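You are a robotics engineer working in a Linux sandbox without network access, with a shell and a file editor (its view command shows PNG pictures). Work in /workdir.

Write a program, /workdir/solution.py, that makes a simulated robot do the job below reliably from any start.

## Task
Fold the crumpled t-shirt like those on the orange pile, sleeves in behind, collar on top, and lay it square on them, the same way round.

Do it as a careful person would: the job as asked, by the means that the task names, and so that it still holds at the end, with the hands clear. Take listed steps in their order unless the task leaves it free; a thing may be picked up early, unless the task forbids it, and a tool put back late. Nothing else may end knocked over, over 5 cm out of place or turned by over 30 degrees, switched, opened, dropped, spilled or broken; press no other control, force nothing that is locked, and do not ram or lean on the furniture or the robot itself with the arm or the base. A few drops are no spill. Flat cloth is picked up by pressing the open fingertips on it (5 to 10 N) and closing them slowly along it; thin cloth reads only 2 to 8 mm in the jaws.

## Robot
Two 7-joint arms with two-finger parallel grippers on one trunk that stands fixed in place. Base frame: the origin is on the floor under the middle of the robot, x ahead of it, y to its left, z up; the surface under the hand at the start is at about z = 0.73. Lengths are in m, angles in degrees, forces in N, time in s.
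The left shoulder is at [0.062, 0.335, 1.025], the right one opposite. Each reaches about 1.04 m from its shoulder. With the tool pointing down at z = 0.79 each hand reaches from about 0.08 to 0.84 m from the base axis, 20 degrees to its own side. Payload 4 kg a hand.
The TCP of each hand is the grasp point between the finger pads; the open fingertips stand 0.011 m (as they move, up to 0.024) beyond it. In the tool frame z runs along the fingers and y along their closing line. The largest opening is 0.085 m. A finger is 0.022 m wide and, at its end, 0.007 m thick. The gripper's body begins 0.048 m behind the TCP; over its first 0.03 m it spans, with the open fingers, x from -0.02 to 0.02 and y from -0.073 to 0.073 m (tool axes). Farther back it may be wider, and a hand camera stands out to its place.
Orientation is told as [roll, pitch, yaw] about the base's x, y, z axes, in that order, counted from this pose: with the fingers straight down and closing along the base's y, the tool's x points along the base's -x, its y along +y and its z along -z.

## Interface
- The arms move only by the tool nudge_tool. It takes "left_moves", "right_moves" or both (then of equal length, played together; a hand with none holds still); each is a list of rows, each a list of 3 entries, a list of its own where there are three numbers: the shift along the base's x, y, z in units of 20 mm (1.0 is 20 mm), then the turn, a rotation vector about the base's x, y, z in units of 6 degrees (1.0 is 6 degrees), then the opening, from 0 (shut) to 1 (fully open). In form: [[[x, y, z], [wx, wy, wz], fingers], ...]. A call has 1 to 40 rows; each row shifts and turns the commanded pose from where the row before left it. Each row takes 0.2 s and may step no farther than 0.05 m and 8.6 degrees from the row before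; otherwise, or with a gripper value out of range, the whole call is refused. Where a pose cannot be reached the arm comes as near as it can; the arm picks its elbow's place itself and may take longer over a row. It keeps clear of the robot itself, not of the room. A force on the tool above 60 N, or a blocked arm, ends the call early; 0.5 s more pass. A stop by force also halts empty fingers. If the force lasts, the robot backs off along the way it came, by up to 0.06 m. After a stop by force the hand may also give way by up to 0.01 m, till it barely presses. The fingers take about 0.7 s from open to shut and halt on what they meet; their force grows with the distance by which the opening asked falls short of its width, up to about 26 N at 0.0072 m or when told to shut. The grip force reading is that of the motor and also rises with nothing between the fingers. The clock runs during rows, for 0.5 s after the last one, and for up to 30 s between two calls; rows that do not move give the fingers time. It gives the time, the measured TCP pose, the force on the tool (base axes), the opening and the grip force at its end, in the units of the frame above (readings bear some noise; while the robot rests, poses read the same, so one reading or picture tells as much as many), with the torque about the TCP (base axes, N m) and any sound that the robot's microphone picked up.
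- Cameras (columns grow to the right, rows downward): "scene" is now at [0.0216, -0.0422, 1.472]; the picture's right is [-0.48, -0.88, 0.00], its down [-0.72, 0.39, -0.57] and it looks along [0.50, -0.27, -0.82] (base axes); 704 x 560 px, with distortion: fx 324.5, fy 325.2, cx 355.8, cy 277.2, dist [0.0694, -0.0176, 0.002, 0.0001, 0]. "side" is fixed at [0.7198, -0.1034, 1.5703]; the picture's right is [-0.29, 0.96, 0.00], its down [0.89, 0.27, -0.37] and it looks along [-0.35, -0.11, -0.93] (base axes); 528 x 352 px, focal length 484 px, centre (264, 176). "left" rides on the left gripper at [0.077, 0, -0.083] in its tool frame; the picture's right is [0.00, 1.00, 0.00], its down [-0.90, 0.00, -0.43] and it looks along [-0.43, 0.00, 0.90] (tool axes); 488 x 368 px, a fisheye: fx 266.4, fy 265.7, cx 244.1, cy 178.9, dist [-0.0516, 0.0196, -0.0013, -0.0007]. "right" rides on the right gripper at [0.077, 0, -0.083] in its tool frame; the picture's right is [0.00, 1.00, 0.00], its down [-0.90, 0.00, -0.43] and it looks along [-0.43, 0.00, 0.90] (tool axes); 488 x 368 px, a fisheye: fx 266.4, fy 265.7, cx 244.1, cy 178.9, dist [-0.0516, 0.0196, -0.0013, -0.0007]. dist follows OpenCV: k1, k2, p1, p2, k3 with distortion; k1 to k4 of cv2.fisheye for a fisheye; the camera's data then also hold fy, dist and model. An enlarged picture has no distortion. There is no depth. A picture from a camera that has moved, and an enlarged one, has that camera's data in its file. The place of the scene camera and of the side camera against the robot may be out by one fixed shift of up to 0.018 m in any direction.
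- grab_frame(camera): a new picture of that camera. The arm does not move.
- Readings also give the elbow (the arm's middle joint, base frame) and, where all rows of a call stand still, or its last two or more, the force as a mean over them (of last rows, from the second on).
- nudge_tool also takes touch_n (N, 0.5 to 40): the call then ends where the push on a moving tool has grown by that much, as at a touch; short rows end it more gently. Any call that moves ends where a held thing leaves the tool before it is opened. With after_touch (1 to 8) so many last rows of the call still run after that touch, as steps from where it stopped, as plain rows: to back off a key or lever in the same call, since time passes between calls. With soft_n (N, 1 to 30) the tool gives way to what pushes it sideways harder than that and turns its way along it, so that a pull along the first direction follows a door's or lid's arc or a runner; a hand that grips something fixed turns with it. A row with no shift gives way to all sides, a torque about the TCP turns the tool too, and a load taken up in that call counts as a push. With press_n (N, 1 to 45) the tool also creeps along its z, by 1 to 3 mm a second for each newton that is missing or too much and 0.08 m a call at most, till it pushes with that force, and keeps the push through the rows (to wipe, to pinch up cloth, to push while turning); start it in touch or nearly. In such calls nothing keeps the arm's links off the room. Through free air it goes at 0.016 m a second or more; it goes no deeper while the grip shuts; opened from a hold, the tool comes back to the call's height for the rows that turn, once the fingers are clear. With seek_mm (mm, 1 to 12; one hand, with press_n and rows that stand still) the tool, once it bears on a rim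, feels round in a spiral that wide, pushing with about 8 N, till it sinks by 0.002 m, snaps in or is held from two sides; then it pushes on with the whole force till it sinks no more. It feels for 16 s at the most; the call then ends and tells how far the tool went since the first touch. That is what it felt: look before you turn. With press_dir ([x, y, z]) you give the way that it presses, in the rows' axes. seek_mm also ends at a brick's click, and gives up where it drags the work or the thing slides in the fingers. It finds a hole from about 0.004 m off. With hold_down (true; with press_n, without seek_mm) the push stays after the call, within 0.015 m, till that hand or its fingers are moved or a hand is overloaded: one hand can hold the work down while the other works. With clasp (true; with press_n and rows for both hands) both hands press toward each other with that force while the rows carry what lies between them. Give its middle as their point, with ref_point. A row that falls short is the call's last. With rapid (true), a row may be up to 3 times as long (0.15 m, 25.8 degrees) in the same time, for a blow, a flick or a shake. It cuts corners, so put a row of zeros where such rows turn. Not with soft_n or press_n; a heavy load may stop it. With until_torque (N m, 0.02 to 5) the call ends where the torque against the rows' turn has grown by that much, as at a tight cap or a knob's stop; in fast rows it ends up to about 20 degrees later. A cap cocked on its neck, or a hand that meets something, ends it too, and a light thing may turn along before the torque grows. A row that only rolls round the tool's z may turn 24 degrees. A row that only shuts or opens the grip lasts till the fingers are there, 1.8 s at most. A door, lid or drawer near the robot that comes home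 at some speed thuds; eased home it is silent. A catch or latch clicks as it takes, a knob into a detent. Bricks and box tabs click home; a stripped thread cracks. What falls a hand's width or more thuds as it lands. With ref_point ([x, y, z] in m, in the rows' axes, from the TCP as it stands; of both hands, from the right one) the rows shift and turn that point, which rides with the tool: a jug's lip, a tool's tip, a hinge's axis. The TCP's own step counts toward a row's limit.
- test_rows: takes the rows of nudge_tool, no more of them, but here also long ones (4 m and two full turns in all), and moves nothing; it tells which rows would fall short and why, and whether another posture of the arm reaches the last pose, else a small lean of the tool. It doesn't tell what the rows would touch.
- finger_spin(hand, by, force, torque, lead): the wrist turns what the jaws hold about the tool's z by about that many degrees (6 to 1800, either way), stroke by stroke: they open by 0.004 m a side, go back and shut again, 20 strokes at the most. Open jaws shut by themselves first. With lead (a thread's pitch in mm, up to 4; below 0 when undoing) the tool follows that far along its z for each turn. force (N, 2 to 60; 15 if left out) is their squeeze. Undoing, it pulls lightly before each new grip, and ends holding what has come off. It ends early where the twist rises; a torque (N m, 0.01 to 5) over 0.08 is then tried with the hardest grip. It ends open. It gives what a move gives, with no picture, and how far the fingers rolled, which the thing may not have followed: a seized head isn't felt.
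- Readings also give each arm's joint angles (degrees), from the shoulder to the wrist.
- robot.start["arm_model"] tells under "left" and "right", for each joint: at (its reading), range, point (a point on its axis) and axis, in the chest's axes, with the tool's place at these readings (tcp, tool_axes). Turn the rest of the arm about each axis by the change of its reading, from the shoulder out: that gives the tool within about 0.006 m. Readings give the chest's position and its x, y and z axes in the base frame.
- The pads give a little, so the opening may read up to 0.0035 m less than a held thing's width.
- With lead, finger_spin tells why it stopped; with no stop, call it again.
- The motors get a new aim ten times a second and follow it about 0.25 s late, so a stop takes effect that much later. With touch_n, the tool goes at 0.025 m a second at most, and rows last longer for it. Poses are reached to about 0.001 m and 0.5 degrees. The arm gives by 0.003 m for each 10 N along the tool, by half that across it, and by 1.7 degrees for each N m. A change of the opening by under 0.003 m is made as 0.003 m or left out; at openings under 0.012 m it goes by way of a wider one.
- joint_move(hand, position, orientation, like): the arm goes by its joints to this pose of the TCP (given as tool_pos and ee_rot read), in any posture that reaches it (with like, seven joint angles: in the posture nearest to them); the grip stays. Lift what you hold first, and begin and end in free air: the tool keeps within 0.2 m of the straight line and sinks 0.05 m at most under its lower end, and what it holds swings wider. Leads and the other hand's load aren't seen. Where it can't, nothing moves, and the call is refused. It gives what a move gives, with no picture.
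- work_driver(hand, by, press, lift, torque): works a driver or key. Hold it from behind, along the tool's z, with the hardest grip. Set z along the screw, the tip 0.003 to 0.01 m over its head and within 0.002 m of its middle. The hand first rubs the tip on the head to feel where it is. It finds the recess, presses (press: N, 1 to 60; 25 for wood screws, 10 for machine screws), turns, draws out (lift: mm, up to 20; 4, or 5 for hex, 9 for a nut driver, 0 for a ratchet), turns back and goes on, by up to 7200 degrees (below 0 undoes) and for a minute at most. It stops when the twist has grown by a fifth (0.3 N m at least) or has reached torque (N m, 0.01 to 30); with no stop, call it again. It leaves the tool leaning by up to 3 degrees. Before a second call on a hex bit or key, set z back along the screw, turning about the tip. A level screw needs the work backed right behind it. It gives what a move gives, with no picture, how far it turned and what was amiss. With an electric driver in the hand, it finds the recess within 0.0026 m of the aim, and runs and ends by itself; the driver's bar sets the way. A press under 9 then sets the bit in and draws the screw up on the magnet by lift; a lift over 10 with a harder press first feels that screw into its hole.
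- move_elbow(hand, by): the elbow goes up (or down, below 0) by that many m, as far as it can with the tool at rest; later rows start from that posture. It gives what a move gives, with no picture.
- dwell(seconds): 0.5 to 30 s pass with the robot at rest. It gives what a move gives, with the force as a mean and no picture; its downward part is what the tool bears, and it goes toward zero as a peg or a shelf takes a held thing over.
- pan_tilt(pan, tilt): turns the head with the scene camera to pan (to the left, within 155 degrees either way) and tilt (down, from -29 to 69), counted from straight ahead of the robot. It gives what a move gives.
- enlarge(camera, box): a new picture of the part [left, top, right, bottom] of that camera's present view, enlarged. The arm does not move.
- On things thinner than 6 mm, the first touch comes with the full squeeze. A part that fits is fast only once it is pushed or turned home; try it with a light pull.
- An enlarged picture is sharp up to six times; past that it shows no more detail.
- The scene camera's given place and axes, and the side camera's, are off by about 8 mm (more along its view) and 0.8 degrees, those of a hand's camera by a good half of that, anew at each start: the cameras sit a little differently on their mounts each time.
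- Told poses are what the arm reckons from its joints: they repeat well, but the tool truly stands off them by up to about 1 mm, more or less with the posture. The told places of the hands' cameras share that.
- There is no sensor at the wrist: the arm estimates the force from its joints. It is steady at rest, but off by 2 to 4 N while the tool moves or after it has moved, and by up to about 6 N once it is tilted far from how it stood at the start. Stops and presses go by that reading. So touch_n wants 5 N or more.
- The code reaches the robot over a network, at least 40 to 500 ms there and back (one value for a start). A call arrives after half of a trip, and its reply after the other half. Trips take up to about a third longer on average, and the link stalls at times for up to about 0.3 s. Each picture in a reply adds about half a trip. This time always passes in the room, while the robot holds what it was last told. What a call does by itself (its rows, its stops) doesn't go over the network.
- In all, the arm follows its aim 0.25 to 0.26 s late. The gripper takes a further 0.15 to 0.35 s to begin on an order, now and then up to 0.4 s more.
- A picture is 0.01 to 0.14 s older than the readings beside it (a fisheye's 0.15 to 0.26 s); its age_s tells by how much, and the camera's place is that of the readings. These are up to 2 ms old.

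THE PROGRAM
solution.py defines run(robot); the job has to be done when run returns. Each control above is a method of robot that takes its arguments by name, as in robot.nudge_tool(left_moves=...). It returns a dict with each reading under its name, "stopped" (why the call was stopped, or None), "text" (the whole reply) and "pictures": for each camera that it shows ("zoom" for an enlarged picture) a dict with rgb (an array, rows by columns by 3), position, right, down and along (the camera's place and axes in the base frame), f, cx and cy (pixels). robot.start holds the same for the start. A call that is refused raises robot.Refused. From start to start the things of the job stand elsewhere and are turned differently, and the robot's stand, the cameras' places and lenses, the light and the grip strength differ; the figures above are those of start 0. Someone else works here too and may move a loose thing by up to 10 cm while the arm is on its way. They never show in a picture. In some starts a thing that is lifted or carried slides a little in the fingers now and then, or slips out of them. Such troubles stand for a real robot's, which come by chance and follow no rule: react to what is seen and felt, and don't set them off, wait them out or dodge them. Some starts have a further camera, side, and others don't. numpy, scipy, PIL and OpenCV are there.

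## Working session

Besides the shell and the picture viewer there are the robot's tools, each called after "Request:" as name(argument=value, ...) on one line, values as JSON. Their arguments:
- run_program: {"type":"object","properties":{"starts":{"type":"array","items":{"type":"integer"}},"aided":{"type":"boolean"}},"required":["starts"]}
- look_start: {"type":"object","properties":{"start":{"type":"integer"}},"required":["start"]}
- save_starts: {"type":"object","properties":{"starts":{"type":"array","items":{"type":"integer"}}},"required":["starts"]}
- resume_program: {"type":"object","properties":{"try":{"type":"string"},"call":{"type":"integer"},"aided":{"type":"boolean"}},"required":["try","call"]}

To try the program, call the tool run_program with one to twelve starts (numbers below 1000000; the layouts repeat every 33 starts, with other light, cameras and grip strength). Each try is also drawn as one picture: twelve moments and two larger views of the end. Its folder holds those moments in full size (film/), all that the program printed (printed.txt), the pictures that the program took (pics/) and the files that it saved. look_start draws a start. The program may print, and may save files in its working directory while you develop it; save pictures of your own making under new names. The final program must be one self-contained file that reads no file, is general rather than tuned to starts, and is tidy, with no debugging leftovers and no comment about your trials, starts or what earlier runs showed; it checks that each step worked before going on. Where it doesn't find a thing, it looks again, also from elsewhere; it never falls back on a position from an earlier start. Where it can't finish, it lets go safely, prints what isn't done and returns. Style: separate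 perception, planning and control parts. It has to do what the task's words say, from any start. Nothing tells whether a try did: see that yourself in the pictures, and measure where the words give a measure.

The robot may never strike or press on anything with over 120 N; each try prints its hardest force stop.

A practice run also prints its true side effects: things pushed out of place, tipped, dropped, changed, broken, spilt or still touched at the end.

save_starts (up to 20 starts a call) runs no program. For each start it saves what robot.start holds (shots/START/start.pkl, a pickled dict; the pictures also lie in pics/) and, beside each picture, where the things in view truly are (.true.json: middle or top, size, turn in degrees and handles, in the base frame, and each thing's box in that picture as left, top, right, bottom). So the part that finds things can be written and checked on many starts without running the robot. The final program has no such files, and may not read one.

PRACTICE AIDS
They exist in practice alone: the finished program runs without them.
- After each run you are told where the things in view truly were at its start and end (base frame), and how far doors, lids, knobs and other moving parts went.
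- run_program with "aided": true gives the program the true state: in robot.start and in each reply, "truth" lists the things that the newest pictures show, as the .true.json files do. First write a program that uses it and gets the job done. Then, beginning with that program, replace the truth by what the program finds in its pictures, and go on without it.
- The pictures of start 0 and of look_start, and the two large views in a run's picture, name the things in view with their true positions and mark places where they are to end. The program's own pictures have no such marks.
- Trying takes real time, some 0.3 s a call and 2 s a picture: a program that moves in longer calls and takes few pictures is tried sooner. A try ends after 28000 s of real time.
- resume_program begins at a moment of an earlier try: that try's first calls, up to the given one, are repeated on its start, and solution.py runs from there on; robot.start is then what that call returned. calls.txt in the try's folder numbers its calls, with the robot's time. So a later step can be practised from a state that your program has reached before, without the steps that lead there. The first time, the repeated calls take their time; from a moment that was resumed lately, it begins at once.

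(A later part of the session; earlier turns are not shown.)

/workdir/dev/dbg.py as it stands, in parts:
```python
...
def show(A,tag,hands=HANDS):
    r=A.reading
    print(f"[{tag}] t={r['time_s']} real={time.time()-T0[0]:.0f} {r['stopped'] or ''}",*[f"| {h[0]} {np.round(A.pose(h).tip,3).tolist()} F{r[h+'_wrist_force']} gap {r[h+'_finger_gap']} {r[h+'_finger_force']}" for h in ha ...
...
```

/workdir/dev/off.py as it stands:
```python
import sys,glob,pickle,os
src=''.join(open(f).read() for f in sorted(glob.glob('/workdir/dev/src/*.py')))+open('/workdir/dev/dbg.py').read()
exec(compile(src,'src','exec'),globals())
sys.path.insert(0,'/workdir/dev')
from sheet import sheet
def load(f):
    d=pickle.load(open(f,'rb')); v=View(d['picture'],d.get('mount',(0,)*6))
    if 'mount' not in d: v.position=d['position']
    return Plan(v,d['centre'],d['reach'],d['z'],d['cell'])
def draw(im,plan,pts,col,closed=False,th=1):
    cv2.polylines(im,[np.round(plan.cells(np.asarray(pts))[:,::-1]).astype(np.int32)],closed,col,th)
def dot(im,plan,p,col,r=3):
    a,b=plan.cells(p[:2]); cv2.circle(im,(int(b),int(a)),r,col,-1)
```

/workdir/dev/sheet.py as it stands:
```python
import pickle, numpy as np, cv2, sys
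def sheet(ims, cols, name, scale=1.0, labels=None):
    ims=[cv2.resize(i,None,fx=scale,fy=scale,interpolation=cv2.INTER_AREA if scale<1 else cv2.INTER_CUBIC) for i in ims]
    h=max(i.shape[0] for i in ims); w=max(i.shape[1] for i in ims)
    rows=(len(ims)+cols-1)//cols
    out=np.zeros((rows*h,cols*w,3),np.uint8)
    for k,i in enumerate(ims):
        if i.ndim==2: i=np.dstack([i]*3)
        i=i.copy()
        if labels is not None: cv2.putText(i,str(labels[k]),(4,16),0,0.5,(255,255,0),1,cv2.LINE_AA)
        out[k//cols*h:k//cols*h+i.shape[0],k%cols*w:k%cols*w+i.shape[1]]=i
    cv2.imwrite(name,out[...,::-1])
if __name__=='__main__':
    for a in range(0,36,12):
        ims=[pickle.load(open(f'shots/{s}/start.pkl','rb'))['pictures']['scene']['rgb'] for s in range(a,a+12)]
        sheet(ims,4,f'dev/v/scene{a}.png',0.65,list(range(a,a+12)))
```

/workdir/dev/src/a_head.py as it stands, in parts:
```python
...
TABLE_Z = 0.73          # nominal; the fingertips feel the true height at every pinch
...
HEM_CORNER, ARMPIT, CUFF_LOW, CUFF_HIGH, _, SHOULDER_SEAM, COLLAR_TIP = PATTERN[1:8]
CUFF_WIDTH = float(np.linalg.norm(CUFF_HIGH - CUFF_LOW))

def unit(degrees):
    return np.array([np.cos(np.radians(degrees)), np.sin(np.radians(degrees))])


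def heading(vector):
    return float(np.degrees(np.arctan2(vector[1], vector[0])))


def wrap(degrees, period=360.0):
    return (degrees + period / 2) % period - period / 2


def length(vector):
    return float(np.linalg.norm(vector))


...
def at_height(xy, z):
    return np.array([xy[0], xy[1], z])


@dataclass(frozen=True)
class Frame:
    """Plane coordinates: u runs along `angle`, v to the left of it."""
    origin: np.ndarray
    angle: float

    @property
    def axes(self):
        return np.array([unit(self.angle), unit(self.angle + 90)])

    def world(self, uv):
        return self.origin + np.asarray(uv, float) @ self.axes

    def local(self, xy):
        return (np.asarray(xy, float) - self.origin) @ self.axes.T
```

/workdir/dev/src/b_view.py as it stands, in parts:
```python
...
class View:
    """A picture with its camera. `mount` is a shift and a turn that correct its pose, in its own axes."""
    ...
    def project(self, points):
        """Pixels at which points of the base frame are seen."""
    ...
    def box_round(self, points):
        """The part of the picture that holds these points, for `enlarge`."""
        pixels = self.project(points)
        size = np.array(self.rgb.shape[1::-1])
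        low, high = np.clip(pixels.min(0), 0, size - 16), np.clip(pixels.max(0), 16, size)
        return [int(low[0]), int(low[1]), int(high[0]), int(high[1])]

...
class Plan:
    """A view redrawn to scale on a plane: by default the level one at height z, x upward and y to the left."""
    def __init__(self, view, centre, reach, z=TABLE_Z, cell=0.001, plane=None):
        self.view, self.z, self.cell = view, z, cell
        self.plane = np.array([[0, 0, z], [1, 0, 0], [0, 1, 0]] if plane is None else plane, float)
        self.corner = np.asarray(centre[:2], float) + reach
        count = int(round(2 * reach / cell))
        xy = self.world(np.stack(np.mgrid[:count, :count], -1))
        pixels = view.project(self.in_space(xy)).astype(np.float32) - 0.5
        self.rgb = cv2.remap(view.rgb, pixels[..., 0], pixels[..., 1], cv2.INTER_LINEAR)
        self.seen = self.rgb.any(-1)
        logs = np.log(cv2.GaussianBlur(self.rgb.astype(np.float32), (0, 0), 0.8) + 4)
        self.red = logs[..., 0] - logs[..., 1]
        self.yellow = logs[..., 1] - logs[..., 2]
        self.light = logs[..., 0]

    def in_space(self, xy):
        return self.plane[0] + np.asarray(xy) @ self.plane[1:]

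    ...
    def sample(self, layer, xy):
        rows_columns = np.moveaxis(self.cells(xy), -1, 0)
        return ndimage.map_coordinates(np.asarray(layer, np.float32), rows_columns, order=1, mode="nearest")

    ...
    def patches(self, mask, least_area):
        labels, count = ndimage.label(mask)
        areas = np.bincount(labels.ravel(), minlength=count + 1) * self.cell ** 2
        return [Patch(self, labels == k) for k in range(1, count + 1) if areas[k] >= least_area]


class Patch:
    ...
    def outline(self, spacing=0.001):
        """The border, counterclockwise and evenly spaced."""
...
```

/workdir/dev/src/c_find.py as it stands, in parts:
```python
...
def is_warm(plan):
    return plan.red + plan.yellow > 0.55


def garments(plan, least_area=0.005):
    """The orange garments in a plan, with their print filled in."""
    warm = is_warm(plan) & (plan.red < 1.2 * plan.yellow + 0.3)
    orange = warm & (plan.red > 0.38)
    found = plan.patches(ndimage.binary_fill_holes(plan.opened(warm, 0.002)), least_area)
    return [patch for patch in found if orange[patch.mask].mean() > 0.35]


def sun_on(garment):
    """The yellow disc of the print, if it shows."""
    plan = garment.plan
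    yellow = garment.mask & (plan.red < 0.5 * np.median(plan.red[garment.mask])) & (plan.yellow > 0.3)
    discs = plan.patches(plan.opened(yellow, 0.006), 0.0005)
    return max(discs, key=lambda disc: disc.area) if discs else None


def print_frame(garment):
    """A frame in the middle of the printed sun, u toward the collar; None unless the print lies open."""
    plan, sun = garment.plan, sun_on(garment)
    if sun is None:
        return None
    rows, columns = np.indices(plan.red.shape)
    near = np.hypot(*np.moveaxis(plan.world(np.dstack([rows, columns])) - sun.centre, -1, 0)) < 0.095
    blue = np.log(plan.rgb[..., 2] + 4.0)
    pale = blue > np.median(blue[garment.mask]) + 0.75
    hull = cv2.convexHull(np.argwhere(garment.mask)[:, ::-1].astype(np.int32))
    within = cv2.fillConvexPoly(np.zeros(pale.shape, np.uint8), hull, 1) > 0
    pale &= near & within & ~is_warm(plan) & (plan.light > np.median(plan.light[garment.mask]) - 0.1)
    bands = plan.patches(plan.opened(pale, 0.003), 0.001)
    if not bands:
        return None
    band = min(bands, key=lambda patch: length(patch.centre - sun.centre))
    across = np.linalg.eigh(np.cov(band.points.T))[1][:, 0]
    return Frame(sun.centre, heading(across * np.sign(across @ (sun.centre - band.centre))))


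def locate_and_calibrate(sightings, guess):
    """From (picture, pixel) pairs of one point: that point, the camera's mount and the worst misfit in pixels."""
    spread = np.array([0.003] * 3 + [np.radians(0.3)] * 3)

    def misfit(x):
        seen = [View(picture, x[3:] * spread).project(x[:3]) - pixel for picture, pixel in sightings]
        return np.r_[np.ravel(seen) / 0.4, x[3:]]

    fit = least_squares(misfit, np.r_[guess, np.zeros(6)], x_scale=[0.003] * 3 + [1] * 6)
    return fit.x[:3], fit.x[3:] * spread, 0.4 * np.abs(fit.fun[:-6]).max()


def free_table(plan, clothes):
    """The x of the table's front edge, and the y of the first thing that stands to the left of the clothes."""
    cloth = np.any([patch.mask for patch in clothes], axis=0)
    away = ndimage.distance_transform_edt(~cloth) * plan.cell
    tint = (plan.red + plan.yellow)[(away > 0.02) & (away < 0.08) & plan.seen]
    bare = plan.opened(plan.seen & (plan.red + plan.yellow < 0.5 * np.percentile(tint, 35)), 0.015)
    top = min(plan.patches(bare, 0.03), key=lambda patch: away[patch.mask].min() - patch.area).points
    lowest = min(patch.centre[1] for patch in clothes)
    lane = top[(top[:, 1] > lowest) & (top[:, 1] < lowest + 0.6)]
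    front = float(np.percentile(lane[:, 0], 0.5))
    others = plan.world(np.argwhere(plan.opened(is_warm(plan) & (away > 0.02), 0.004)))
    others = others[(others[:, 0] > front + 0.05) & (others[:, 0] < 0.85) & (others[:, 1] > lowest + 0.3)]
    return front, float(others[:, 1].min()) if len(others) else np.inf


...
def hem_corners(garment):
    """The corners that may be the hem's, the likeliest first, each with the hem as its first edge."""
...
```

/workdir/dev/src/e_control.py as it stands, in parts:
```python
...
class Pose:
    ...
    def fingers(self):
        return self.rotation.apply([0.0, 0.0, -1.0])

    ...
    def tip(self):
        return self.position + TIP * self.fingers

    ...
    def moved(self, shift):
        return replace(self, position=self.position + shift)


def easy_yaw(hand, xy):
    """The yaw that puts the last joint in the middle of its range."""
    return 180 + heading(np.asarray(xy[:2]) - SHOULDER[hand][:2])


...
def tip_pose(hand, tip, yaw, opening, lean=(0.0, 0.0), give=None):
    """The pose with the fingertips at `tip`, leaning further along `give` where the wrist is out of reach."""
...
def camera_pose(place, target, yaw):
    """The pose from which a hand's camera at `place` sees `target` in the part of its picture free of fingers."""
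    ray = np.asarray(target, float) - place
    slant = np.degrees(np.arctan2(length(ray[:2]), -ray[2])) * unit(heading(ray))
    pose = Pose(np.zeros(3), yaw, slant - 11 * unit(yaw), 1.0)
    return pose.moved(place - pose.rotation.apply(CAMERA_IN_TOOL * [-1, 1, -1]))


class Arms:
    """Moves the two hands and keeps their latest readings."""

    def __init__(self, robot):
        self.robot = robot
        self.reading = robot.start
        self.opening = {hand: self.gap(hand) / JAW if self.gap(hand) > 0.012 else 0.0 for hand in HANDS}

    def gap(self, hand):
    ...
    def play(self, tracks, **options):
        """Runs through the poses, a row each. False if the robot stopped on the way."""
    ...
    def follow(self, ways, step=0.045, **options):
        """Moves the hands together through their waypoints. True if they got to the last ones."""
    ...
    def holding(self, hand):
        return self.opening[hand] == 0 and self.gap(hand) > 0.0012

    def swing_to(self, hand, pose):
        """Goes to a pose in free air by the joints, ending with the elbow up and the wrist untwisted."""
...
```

View /workdir/dev/v/a.png

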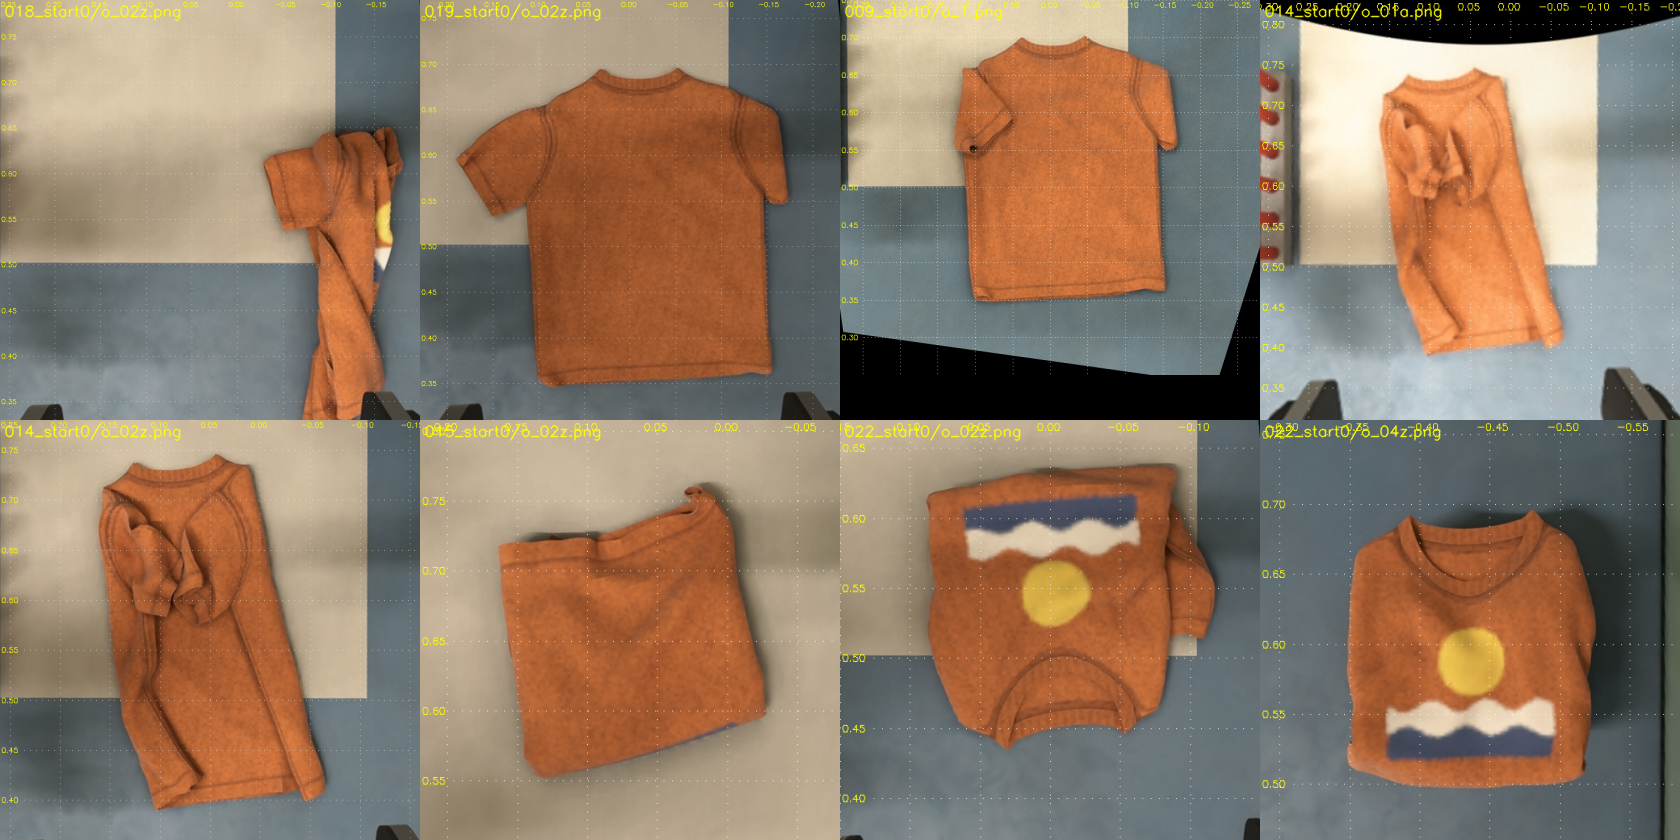

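```bash
cd /workdir && for r in 007 008 009 010 011 012 015 019; do echo "## $r"; sed -n '/^def run/,$p' runs/${r}_start0/solution.py | cut -c1-230; done
```

```text
## 007
def run(robot):
    A=Arms(robot)
    t0=time.time()
    A.go(left=([0.5,0.095,1.08],),right=([0.5,-0.12,1.085],)); A.show('a')
    A.go(left=([0.66,0.095,1.09],),right=([0.66,-0.12,1.095],)); A.show('a')
    A.zoom([0.66,-0.0,0.93],0.55)
    arc=[(0.63,1.03),(0.57,0.94),(0.49,0.85),(0.41,0.79),(0.36,0.765),(0.33,0.762)]
    A.path({'left':[([x,0.095,z],) for x,z in arc],'right':[([x,-0.12,z],) for x,z in arc]},step=0.03); A.show('laid')
    A.still(HANDS,[0.4]); 
    A.go(left=([0.32,0.11,0.85],),right=([0.32,-0.13,0.85],))
    park(A)
    survey(A,'flat',(0.5,0))
    print(time.time()-t0)
## 008
def run(robot):
    A=Arms(robot)
    t0=time.time()
    A.go(left=([0.55,0.10,1.16],),right=([0.55,-0.12,1.165],)); A.show('a')
    def shake(ds):
        rows=[[(np.array(d)/0.02).tolist(),[0,0,0],0.0] for d in ds]
        A.call({'left':rows,'right':rows},rapid=True); A.show('shaken'); A.zoom([0.55,0,0.98],0.5)
    shake([[0,0,-0.07],[0,0,0.09],[0,0,-0.09],[0,0,0.09],[0,0,-0.09],[0,0,0.09],[0,0,-0.02]])
    shake([[-0.1,0,0],[0.14,0,0],[-0.14,0,0],[0.14,0,0],[-0.14,0,0],[0.14,0,0],[-0.04,0,0]])
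    A.go(left=([0.68,0.10,1.07],tilt(25,-45,90)),right=([0.68,-0.12,1.075],tilt(20,0,170))); A.show('a')
    arc=[(0.65,1.0,25),(0.59,0.92,30),(0.51,0.84,40),(0.43,0.78,45),(0.38,0.755,45),(0.33,0.752,45)]
    A.path({'left':[([x,0.10,z],tilt(a,-30,90)) for x,z,a in arc],'right':[([x,-0.12,z],tilt(a,0,170)) for x,z,a in arc]},step=0.03); A.show('laid')
    A.zoom([0.48,0,0.75],0.5)
    A.still(HANDS,[0.3]); 
    A.go(left=([0.30,0.11,0.80],),right=([0.30,-0.13,0.80],))
    park(A)
    survey(A,'flat',(0.5,0))
    print(time.time()-t0)
## 009
def run(robot):
    A=Arms(robot)
    t0=time.time()
    A.pinch({'left':(0.592,0.088,rot(180)),'right':(0.592,-0.108,rot(180))})
    A.carry({'left':[[0.57,0.09,0.82],[0.53,0.095,0.90]],'right':[[0.57,-0.11,0.82],[0.53,-0.115,0.90]]},open_=0)
    A.zoom([0.5,0,0.8],0.45)
    A.carry({'left':[[0.58,0.095,0.82],[0.62,0.095,0.77],[0.66,0.095,0.755]],'right':[[0.58,-0.115,0.82],[0.62,-0.115,0.77],[0.66,-0.115,0.755]]})
    park(A)
    survey(A,'1',(0.5,0))
    print(time.time()-t0)
## 010
def run(robot):
    A=Arms(robot)
    t0=time.time()
    A.pinch({'right':(0.565,-0.160,rot(180))})
    A.carry({'right':[[0.57,-0.16,0.79],[0.59,-0.17,0.81]]},open_=0)
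    A.zoom([0.58,-0.15,0.77],0.25)
    A.carry({'right':[[0.60,-0.185,0.78],[0.60,-0.195,0.756]]})
    A.go(right=([0.45,-0.33,0.92],))
    A.pinch({'left':(0.592,0.062,rot(135))},zt=0.733,press=0)
    A.carry({'left':[[0.592,0.07,0.79],[0.595,0.11,0.82]]},open_=0)
    A.zoom([0.58,0.08,0.77],0.25)
    A.carry({'left':[[0.60,0.16,0.80],[0.61,0.19,0.756]]})
    park(A)
    survey(A,'1',(0.5,0))
    print(time.time()-t0)
## 011
def run(robot):
    A=Arms(robot)
    t0=time.time()
    O=np.array([0.4125,0.0275]); an=10.6; eu=np.array([np.cos(np.radians(an)),np.sin(np.radians(an))]); ev=np.array([-eu[1],eu[0]])
    W=lambda u,v: O+u*eu+v*ev
    def fold(h,p,q,ht,yaw=180,**k):
        A.pinch({h:(*W(*p),rot(yaw+an))},**k)
        A.carry({h:arc(W(*p),W(*q),ht,z1=0.762)})
    fold('right',(0.215,-0.178),(0.215,0.01),0.075)
    A.go(right=([0.45,-0.25,0.86],)); survey(A,'1',(0.55,0.05))
    fold('right',(0.02,-0.12),(0.02,-0.04),0.03)
    A.go(right=([0.42,-0.30,0.90],)); survey(A,'2',(0.55,0.05))
    fold('left',(0.26,0.125),(0.26,0.035),0.035)
    fold('left',(0.02,0.12),(0.02,0.04),0.03)
    park(A)
    survey(A,'3',(0.55,0.05))
    print(time.time()-t0)
## 012
def run(robot):
    global MOUNT
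    A=Arms(robot); c=np.array([0.56,0.05])
    a=look(A,c,'a',yaw=290); print(A.reading['right_joint angles'],A.reading['right_elbow']); show(A,'a')
    b=look(A,c,'b',yaw=110); print(A.reading['right_joint angles'],A.reading['right_elbow']); show(A,'b')
    d=(a.centre-b.centre)/2; MOUNT=b.plan.view.axes@at_height(d,0); print('mount',MOUNT,a.area,b.area)
    F=Frame(np.array([0.737,0.085]),11)
    pinch(A,{'left':(F.world([-0.08,0.112]),191)})
    carry(A,{'left':arc(F.world([-0.08,0.112]),F.world([-0.08,0.035]),0.03)})
    release(A,['left'])
    s=look(A,c,'c'); show(A,'c')
## 015
def run(robot):
    A=Arms(robot); c=np.array([0.57,0.05])
    F=Frame(np.array([0.402,0.022]),10.5); V=unit(100.5)
    pinch(A,{'left':(F.world([0.014,0.052]),280.5,-15*V),'right':(F.world([0.014,-0.058]),100.5,15*V)})
    print(A.reading['left_joint angles'],A.reading['right_joint angles'])
    carry(A,{h:arc(F.world([0.014,v]),F.world([0.315,v]),0.10,z1=0.752,n=8) for h,v in (('left',0.052),('right',-0.058))})
    side(A,[0.65,0.07,0.75])
    release(A,['left','right'])
    A.follow({'left':[A.pose('left').moved([-0.05,0.1,0.08])],'right':[A.pose('right').moved([-0.05,-0.1,0.08])]})
    c=F.world([0.26,0])
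    g=look(A,c,'a',height=0.36); zoom(A,c,'z',reach=0.15,z=0.745); show(A,'a')
    q=F.local(g.points); print(q.min(0),q.max(0))
## 019
def run(robot):
    A=Arms(robot)
    robot.pan_tilt(pan=0,tilt=48)
    c=np.array([0.54,0.0])
    T=lambda y,z,x=0.59:tip_pose('left',[x,y,z],180,0.0)
    A.follow({'right':[up(A,'right',0.9),tip_pose('right',[0.45,-0.25,0.95],185,1)]})
    A.follow({'left':[up(A,'left',0.85),T(0.015,0.83),T(0.015,0.76),T(0.015,0.739)]},step=[0.045,0.045,0.045,0.01]); show(A,'down',['left'])
    A.follow({'left':[T(0.08,0.739)]},step=0.012); side(A,[0.59,0.08,0.75],r=0.1); show(A,'s',['left'])
    A.follow({'left':[T(0.11,0.739),T(0.13,0.742)]},step=0.012); side(A,[0.59,0.08,0.75],r=0.1)
    A.follow({'left':[T(0.16,0.745),T(0.21,0.747),T(0.22,0.80)]},step=0.012); side(A,[0.59,0.08,0.75],r=0.1)
    g=look(A,c,'a',height=0.42); zoom(A,c,'z',reach=0.23); show(A,'a')
```

```bash
cd /workdir && python3 - <<'E'
exec(open('dev/off.py').read())
fs=['runs/007_start0/flat_o.png','runs/008_start0/o_flat.png']+sum([sorted(glob.glob(f'runs/{r}_start0/o_*.png')) for r in ('010','011','012')],[])
print(fs)
ims=[cv2.imread(f)[...,::-1] for f in fs[:10]]
ims=[cv2.resize(i,None,fx=340/max(i.shape),fy=340/max(i.shape),interpolation=cv2.INTER_AREA) for i in ims]
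sheet(ims,5,'dev/v/a.png',1,[f[5:] for f in fs])
E
```

```text
['runs/007_start0/flat_o.png', 'runs/008_start0/o_flat.png', 'runs/010_start0/o_1.png', 'runs/011_start0/o_1.png', 'runs/011_start0/o_2.png', 'runs/011_start0/o_3.png', 'runs/012_start0/o_01a.png', 'runs/012_start0/o_02b.png', 'runs/012_start0/o_03c.png']
```

View /workdir/dev/v/a.png

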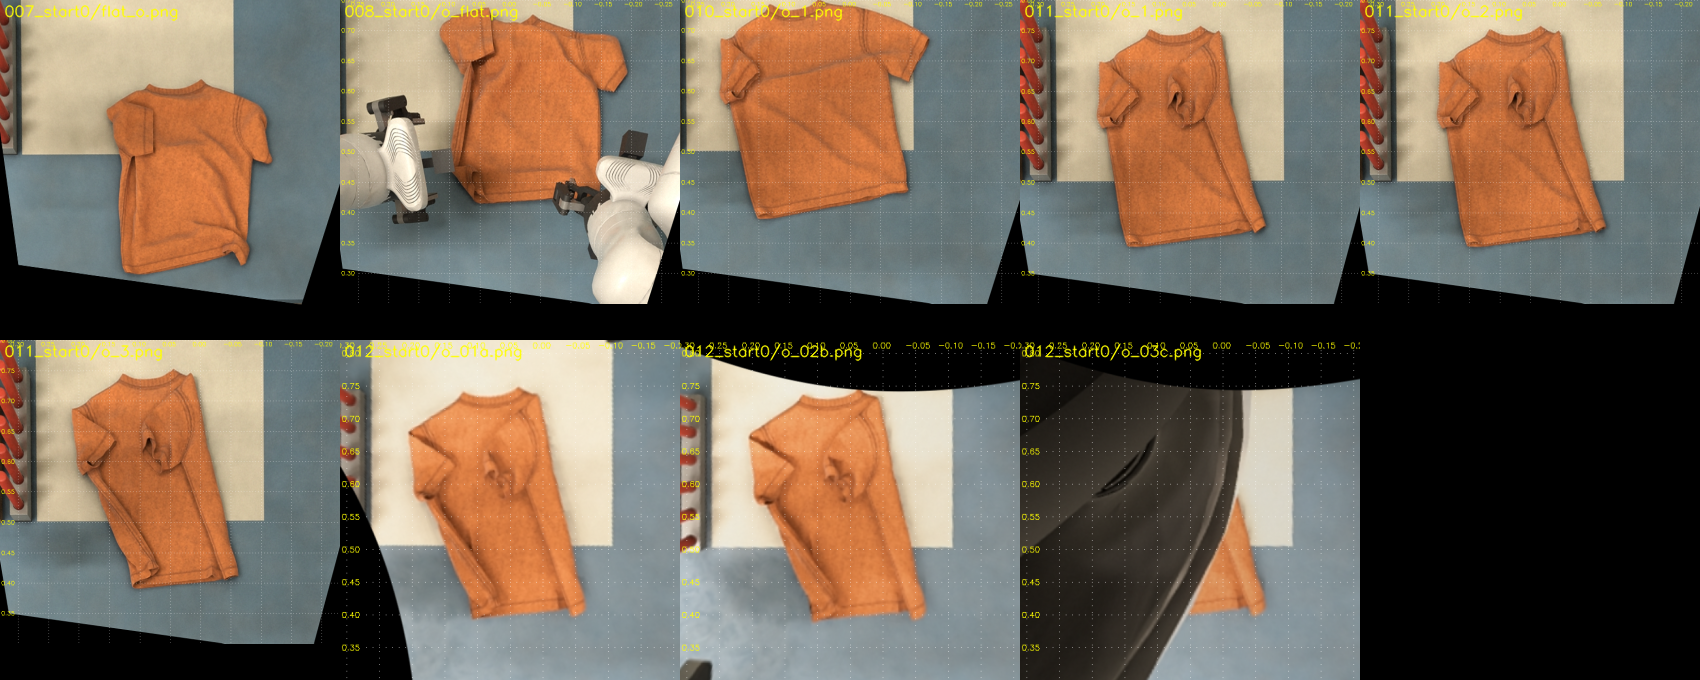

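```bash
cd /workdir && cut -c1-220 runs/013_start24/printed.txt; cut -c1-220 runs/013_start26/printed.txt | tail -7; cat runs/013_start24/calls.txt | tail -9
```

```text
wall 9685.303217172623
   truth [[0.571, -0.191, 0.732], [0.483, -0.107, 0.731], [0.531, -0.021, 0.731], [0.601, -0.105, 0.737]] [0.539, -0.131, 0.742] top 0.791 open 0.26
True [-4.6, 3.6, -21.2, 117.4, 1.3, 59.0, 3.1]
[l] t=7.8 real=3  | l [0.34, 0.249, 0.951] F[1.2, 0.9, -0.2] gap 0.0851 0.1 | r [0.467, -0.278, 0.994] F[-0.5, 2.2, -0.5] gap 0.0851 0.1
True [-5.0, 5.9, -11.1, 110.6, 1.1, 63.7, -1.2]
[r] t=17.1 real=7  | l [0.34, 0.249, 0.95] F[0.8, 1.4, -2.7] gap 0.0851 0.1 | r [0.38, -0.299, 0.971] F[0.7, 1.0, 1.0] gap 0.0851 0.0
True True [10.2, 2.1, -25.5, 114.4, 36.8, 58.0, 36.1] 21.6
True True [29.8, 13.2, -18.5, 118.0, 51.5, 60.3, -159.4] 26.8
False True [-20.2, 12.9, -48.5, 112.6, 38.6, 52.1, -88.9] 29.1
sun [-0.0236  0.008  -0.0028] [ 0.0007 -0.     -0.0001  0.0002 -0.0014 -0.0004] 0.15469166607891793
   truth [[0.571, -0.191, 0.732], [0.483, -0.107, 0.731], [0.531, -0.021, 0.731], [0.601, -0.105, 0.737]] [0.539, -0.131, 0.742] top 0.791 open 0.26
[pinched] t=36.8 real=25  | r [0.489, -0.13, 0.903] F[-1.1, 0.5, 2.5] gap 0.0 16.2
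[carried] t=40.6 real=27  | r [0.258, -0.01, 0.735] F[-0.4, 0.9, 0.9] gap 0.0 16.1
   truth [[0.571, -0.191, 0.732], [0.483, -0.107, 0.731], [0.531, -0.021, 0.731], [0.601, -0.105, 0.737]] [0.539, -0.131, 0.742] top 0.791 open 0.26
[end] t=45.2 real=32  | l [0.34, 0.269, 0.9] F[1.0, 1.7, 0.0] gap 0.0343 0.0 | r [0.305, -0.051, 1.005] F[-1.8, -0.3, -0.3] gap 0.0851 0.0
wall 9717.16377401352
sun [-0.0242  0.0065 -0.0028] [-0.0002 -0.0023 -0.0006 -0.0016 -0.0003 -0.0001] 0.10165741490123992
   truth [[0.786, -0.369, 0.732], [0.674, -0.322, 0.731], [0.688, -0.224, 0.731], [0.783, -0.277, 0.737]] [0.735, -0.324, 0.742] top 0.791 open 0.26
[pinched] t=47.6 real=60  | r [0.775, -0.358, 0.733] F[0.4, 0.6, 6.1] gap 0.005 7.2
[carried] t=51.9 real=75  | r [0.546, -0.239, 0.734] F[1.9, 1.4, 8.3] gap 0.0043 7.5
   truth [[0.546, -0.251, 0.763], [0.704, -0.343, 0.778], [0.686, -0.224, 0.731], [0.78, -0.201, 0.731]] [0.735, -0.327, 0.754] top 0.789 open 0.32
[end] t=57.5 real=93  | l [0.34, 0.269, 0.9] F[0.7, -0.3, 0.9] gap 0.034 0.0 | r [0.592, -0.28, 1.006] F[0.3, 1.8, -0.7] gap 0.0851 0.0
wall 9778.346673965454
12 31.3 s grab_frame
13 31.5 s grab_frame
14 31.6 s enlarge
15 33.9 s nudge_tool
16 36.8 s nudge_tool
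17 40.6 s nudge_tool
18 43.4 s nudge_tool
19 45.2 s nudge_tool
20 45.3 s grab_frame
```

```bash
cd /workdir && python3 - <<'E'
s=open('dev/src/c_find.py').read()
a=s.index('def print_frame'); b=s.index('def locate_and_calibrate')
s=s[:a]+'''def collar_heading(garment):
    """Which way the collar lies from the print: the sun stands over the waves. None unless both show."""
    sun = sun_on(garment)
    if sun is None:
        return None
    rays = np.array([unit(angle) for angle in range(0, 360, 5)])
    waves = sum(garment.plan.sample(~is_warm(garment.plan), sun.centre + radius * rays)
                for radius in (0.035, 0.04, 0.045, 0.05))
    return heading(-waves @ rays) if waves.sum() > 15 else None


@dataclass(frozen=True)
class Packet:
    """A folded shirt: a frame in its middle with u toward the collar, its length and width, and its top's height."""
    frame: Frame
    size: np.ndarray
    top: float

    def corner(self, along, across):
        return self.frame.world(self.size / 2 * [along, across])

    def distance(self, xy):
        return np.linalg.norm(np.maximum(np.abs(self.frame.local(xy)) - self.size / 2, 0), axis=-1)


def packet_of(garment, rough_angle, top):
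    """The box round a folded garment, along its line of symmetry."""
    ring, turns = garment.outline(), np.arange(10.0, 171.0, 10.0)
    sine = np.sin(np.radians(turns))

    def lopsidedness(angle):
        excess = np.max(ring @ unit(angle + turns), 0) - np.max(ring @ unit(angle - turns), 0)
        return np.sum(np.abs(excess - sine * (excess @ sine) / (sine @ sine)))

    frame = Frame(np.zeros(2), float(min(rough_angle + np.arange(-20, 20.1, 0.5), key=lopsidedness)))
    low, high = frame.local(ring).min(0), frame.local(ring).max(0)
    return Packet(Frame(frame.world((low + high) / 2), frame.angle), high - low, top)


'''+s[b:]
s=s.replace('''    top = min(plan.patches(bare, 0.03), key=lambda patch: away[patch.mask].min() - patch.area).points
''','''    top = np.vstack([patch.points for patch in plan.patches(bare, 0.02) if away[patch.mask].min() < 0.12])
''')
s=s.replace('''def garments(plan, least_area=0.005):
    """The orange garments in a plan, with their print filled in."""
    warm = is_warm(plan) & (plan.red < 1.2 * plan.yellow + 0.3)
''','''def garments(plan, leave_out=False, least_area=0.005):
    """The orange garments in a plan, with their print filled in."""
    warm = is_warm(plan) & (plan.red < 1.2 * plan.yellow + 0.3) & np.logical_not(leave_out)
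''')
open('dev/src/c_find.py','w').write(s)

s=open('dev/src/b_view.py').read()
s=s.replace('''        xy = self.world(np.stack(np.mgrid[:count, :count], -1))
        pixels = view.project(self.in_space(xy)).astype(np.float32) - 0.5
''','''        self.grid = self.world(np.stack(np.mgrid[:count, :count], -1))
        pixels = view.project(self.in_space(self.grid)).astype(np.float32) - 0.5
''')
open('dev/src/b_view.py','w').write(s)

s=open('dev/src/e_control.py').read()
a=s.index('@dataclass(frozen=True)\nclass Pose'); b=s.index('class Arms')
poses=s[a:b]
open('dev/src/d_plan.py','w').write('''

# ---------------------------------------------------------------- planning

'''+poses+'''@dataclass(frozen=True)
class Spot:
    """Where and how a hand pinches cloth: the jaws close across `yaw`, so the hand can only give way along it."""
    xy: np.ndarray
    yaw: float
    lean: tuple = (0.0, 0.0)
    opening: float = 0.42

    def pose(self, hand, z):
        return tip_pose(hand, at_height(self.xy, z), self.yaw, self.opening, self.lean, unit(self.yaw))


def nearest_yaw(hand, xy, yaw):
    """Of the two yaws with the same closing line, the one that twists the wrist less."""
    middle = easy_yaw(hand, xy)
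    return middle + wrap(yaw - middle, 180)


@dataclass(frozen=True)
class Site:
    """The part of the table that is used: the x of the hem, and the y of the shirt's middle, first and last."""
    hem_x: float
    first_y: float
    last_y: float


def choose_site(pile, front, left_limit):
    """A place beside the pile that both hands reach, with room to slide the shirt to the left."""
    right_limit = max(pile.corner(along, across)[1] for along in (-1, 1) for across in (-1, 1))
    last_y = min(max(0.0, right_limit + 0.33), left_limit - 0.29)
    return Site(max(0.35, front + 0.03), max(last_y - SLIDE, right_limit + 0.21), last_y)
''')
s=s[:a]+'''class Setback(Exception):
    """A step did not turn out as it should."""


'''+s[b:]
s+='''
    def go(self, poses):
        """Takes hands through free air, by the joints where the straight way is blocked."""
        if self.follow({hand: [pose] for hand, pose in poses.items()}):
            return
        for hand, pose in poses.items():
            if length(self.pose(hand).position - pose.position) > 0.01 and not self.swing_to(hand, pose):
                raise Setback(f"the {hand} hand cannot get to {pose.position.round(2)}")

    def rise(self, hands, z):
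        """Lifts the fingertips that are lower than z straight up to it."""
        low = {hand: self.pose(hand) for hand in hands if self.pose(hand).tip[2] < z - 0.005}
        if low:
            self.follow({hand: [pose.moved([0, 0, z - pose.tip[2]])] for hand, pose in low.items()})

    def grip_rows(self, hand, openings):
        """Rows that only work the fingers. A tiny shift keeps each from waiting for them."""
        pose = self.pose(hand)
        return [replace(pose, opening=opening).moved([0.0001 * (k % 2), 0, 0])
                for k, opening in enumerate(openings, 1)]

    def pinch(self, spots, z=TABLE_Z):
        """Presses the open fingertips on the cloth and closes them along it."""
        self.go({hand: spot.pose(hand, z + 0.075) for hand, spot in spots.items()})
        ways = {hand: [spot.pose(hand, z + 0.025), spot.pose(hand, z + 0.005)] for hand, spot in spots.items()}
        self.follow(ways, step=[0.04, 0.012])
        if any(length(self.pose(hand).tip[:2] - spot.xy) > 0.006 for hand, spot in spots.items()):
            raise Setback("a hand did not get to the cloth")
        shares = np.array([1, 1, 0.72, 0.45, 0, 0, 0, 0])
        self.play({hand: self.grip_rows(hand, spot.opening * shares) for hand, spot in spots.items()}, press_n=6)
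        self.check_hold(spots)

    def check_hold(self, hands):
        for hand in hands:
            if not self.holding(hand):
                raise Setback(f"the {hand} hand holds no cloth")

    def carry(self, ways, step=0.03):
        """Moves hands that hold cloth."""
        arrived = self.follow(ways, step)
        self.check_hold(ways)
        if not arrived:
            raise Setback(f"a carry was cut short ({self.reading['stopped'] or 'out of reach'})")

    def release(self, hands, onward=(0.0, 0.0), opening=0.38):
        """Opens the fingers a little, and leaves along `onward` so that the pinched edge falls flat."""
        leaving = [at_height(share * np.asarray(onward), rise) for share, rise in ((0.5, 0.012), (1, 0.035), (1, 0.07))]
        tracks = {hand: self.grip_rows(hand, [opening] * 4) for hand in hands}
        self.play({hand: track + [track[-1].moved(shift) for shift in leaving] for hand, track in tracks.items()})


class Eyes:
    """Takes pictures, bringing the head or the right hand to where it has to."""

    def __init__(self, arms):
        self.arms, self.robot = arms, arms.robot
        self.mounts = {}

    def view(self, camera, close_on=None):
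        """A camera's present view, enlarged round some points if they are given."""
        mount = self.mounts.get(camera, np.zeros(6))
        view = View(self.robot.grab_frame(camera=camera)["pictures"][camera], mount)
        if close_on is None:
            return view
        return View(self.robot.enlarge(camera=camera, box=view.box_round(close_on))["pictures"]["zoom"], mount)

    def whole_table(self, pan):
        self.arms.reading = self.robot.pan_tilt(pan=pan, tilt=52)
        return Plan(self.view("scene"), (0.6, 0.0), 0.75, TABLE_Z + 0.015, 0.002)

    def square(self, centre, reach, z):
        """A sharp plan of a level square, as the right hand sees it from where it is."""
        corners = [at_height(centre + reach * np.array([a, b]), z) for a in (-1, 1) for b in (-1, 1)]
        return Plan(self.view("right", corners), centre, reach, z, reach / 260)

    def from_above(self, centre, reach, z=TABLE_Z + 0.003, offset=(-0.03, -0.02), yaw=180.0):
        place = at_height(centre + offset, z + 0.16 + 1.1 * reach)
        self.arms.go({"right": camera_pose(place, at_height(centre, z), yaw)})
        return self.square(centre, reach, z)
'''
open('dev/src/e_control.py','w').write(s)

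s=open('dev/src/a_head.py').read()
s=s.replace('''CUFF_WIDTH =''','''SLIDE = 0.13            # a sideways slide this long draws a sleeve out from under the shirt
CUFF_WIDTH =''')
open('dev/src/a_head.py','w').write(s)
E
cat > /tmp/t.py <<'E'
exec(open('/workdir/dev/off.py').read())
for s in (24,26,32,7):
    p=load(f'/workdir/runs/013_start{s}/o_01scene.pkl'); g=garments(p)
    print(s,[(x.centre.round(3),round(x.area,4),collar_heading(x)) for x in g],free_table(p,g))
    p=load(f'/workdir/runs/013_start{s}/o_04pile.pkl'); g=max(garments(p),key=lambda g:g.area); h=collar_heading(g); k=packet_of(g,h,0.79); print('  ',h,k.frame.origin.round(4),k.frame.angle,k.size.round(3))
    for n in ('o_06zoom','o_07after'):
        p=load(f'/workdir/runs/013_start{s}/{n}.pkl'); g=max(garments(p),key=lambda g:g.area); print('  ',n,[(round(m,1),c.point.round(3).tolist(),round(heading(c.edges[0]))) for m,c in hem_corners(g)[:3]])
for n in ('o_02z','o_04z'):
    p=load(f'/workdir/runs/022_start0/{n}.pkl'); g=max(garments(p),key=lambda g:g.area); h=collar_heading(g); k=packet_of(g,h,0.79); print('  ',h,k.frame.origin.round(4),k.frame.angle,k.size.round(3))
E
python3 /tmp/t.py
```

```text
24 [(array([ 0.61 , -0.312]), 0.0175, 61.71564342129419), (array([ 0.533, -0.088]), 0.0248, None)] (0.19799999999999973, 0.40399999999999997)
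   -2.5214927783122576 [ 0.561  -0.3317] -1.0214927783122576 [0.157 0.157]
   o_06zoom [(np.float64(3.9), [0.57, -0.19], 167), (np.float64(0.3), [0.44, -0.087], -53), (np.float64(-1.0), [0.608, -0.021], -88)]
   o_07after [(np.float64(2.6), [0.568, -0.19], 167), (np.float64(0.9), [0.445, -0.091], 54), (np.float64(-6.2), [0.477, -0.204], 5)]
26 [(array([ 0.777, -0.501]), 0.0094, None), (array([ 0.73 , -0.297]), 0.0248, None)] (0.34199999999999975, 0.19999999999999996)
   -0.5701583179795098 [ 0.7097 -0.5352] -1.5701583179795098 [0.154 0.152]
   o_06zoom [(np.float64(3.8), [0.783, -0.367], -171), (np.float64(0.7), [0.628, -0.32], -32), (np.float64(-1.1), [0.758, -0.198], -67)]
   o_07after [(np.float64(1.4), [0.522, -0.266], 70), (np.float64(-1.2), [0.777, -0.189], 162), (np.float64(-1.6), [0.774, -0.26], -94)]
32 [(array([ 0.623, -0.223]), 0.0224, None), (array([ 0.575, -0.493]), 0.0108, 80.36739304089446)] (0.20599999999999974, 0.23599999999999993)
   -1.909855986261756 [ 0.5572 -0.4861] -2.409855986261756 [0.152 0.15 ]
   o_06zoom [(np.float64(3.8), [0.672, -0.3], -177), (np.float64(0.5), [0.525, -0.238], -37), (np.float64(-1.2), [0.664, -0.131], -72)]
   o_07after [(np.float64(0.5), [0.665, -0.164], -114), (np.float64(-0.4), [0.409, -0.181], -38), (np.float64(-0.9), [0.673, -0.198], -107)]
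7 [(array([ 0.688, -0.342]), 0.022, -8.985263512490775), (array([ 0.583, -0.081]), 0.0232, None)] (0.2759999999999998, 0.38999999999999996)
   -1.6055344329770374 [ 0.6614 -0.3305] -0.6055344329770374 [0.155 0.154]
   o_06zoom [(np.float64(3.5), [0.681, -0.137], -161), (np.float64(0.8), [0.519, -0.12], 87), (np.float64(-1.1), [0.624, 0.024], -56)]
   o_07after [(np.float64(1.7), [0.425, -0.001], -7), (np.float64(0.8), [0.423, -0.04], 87), (np.float64(-1.8), [0.62, 0.045], -56)]
   -179.15044501454923 [ 0.5387 -0.0145] -173.15044501454923 [0.194 0.207]
   0.6863989513797781 [ 0.5971 -0.4372] -1.8136010486202219 [0.198 0.177]
```

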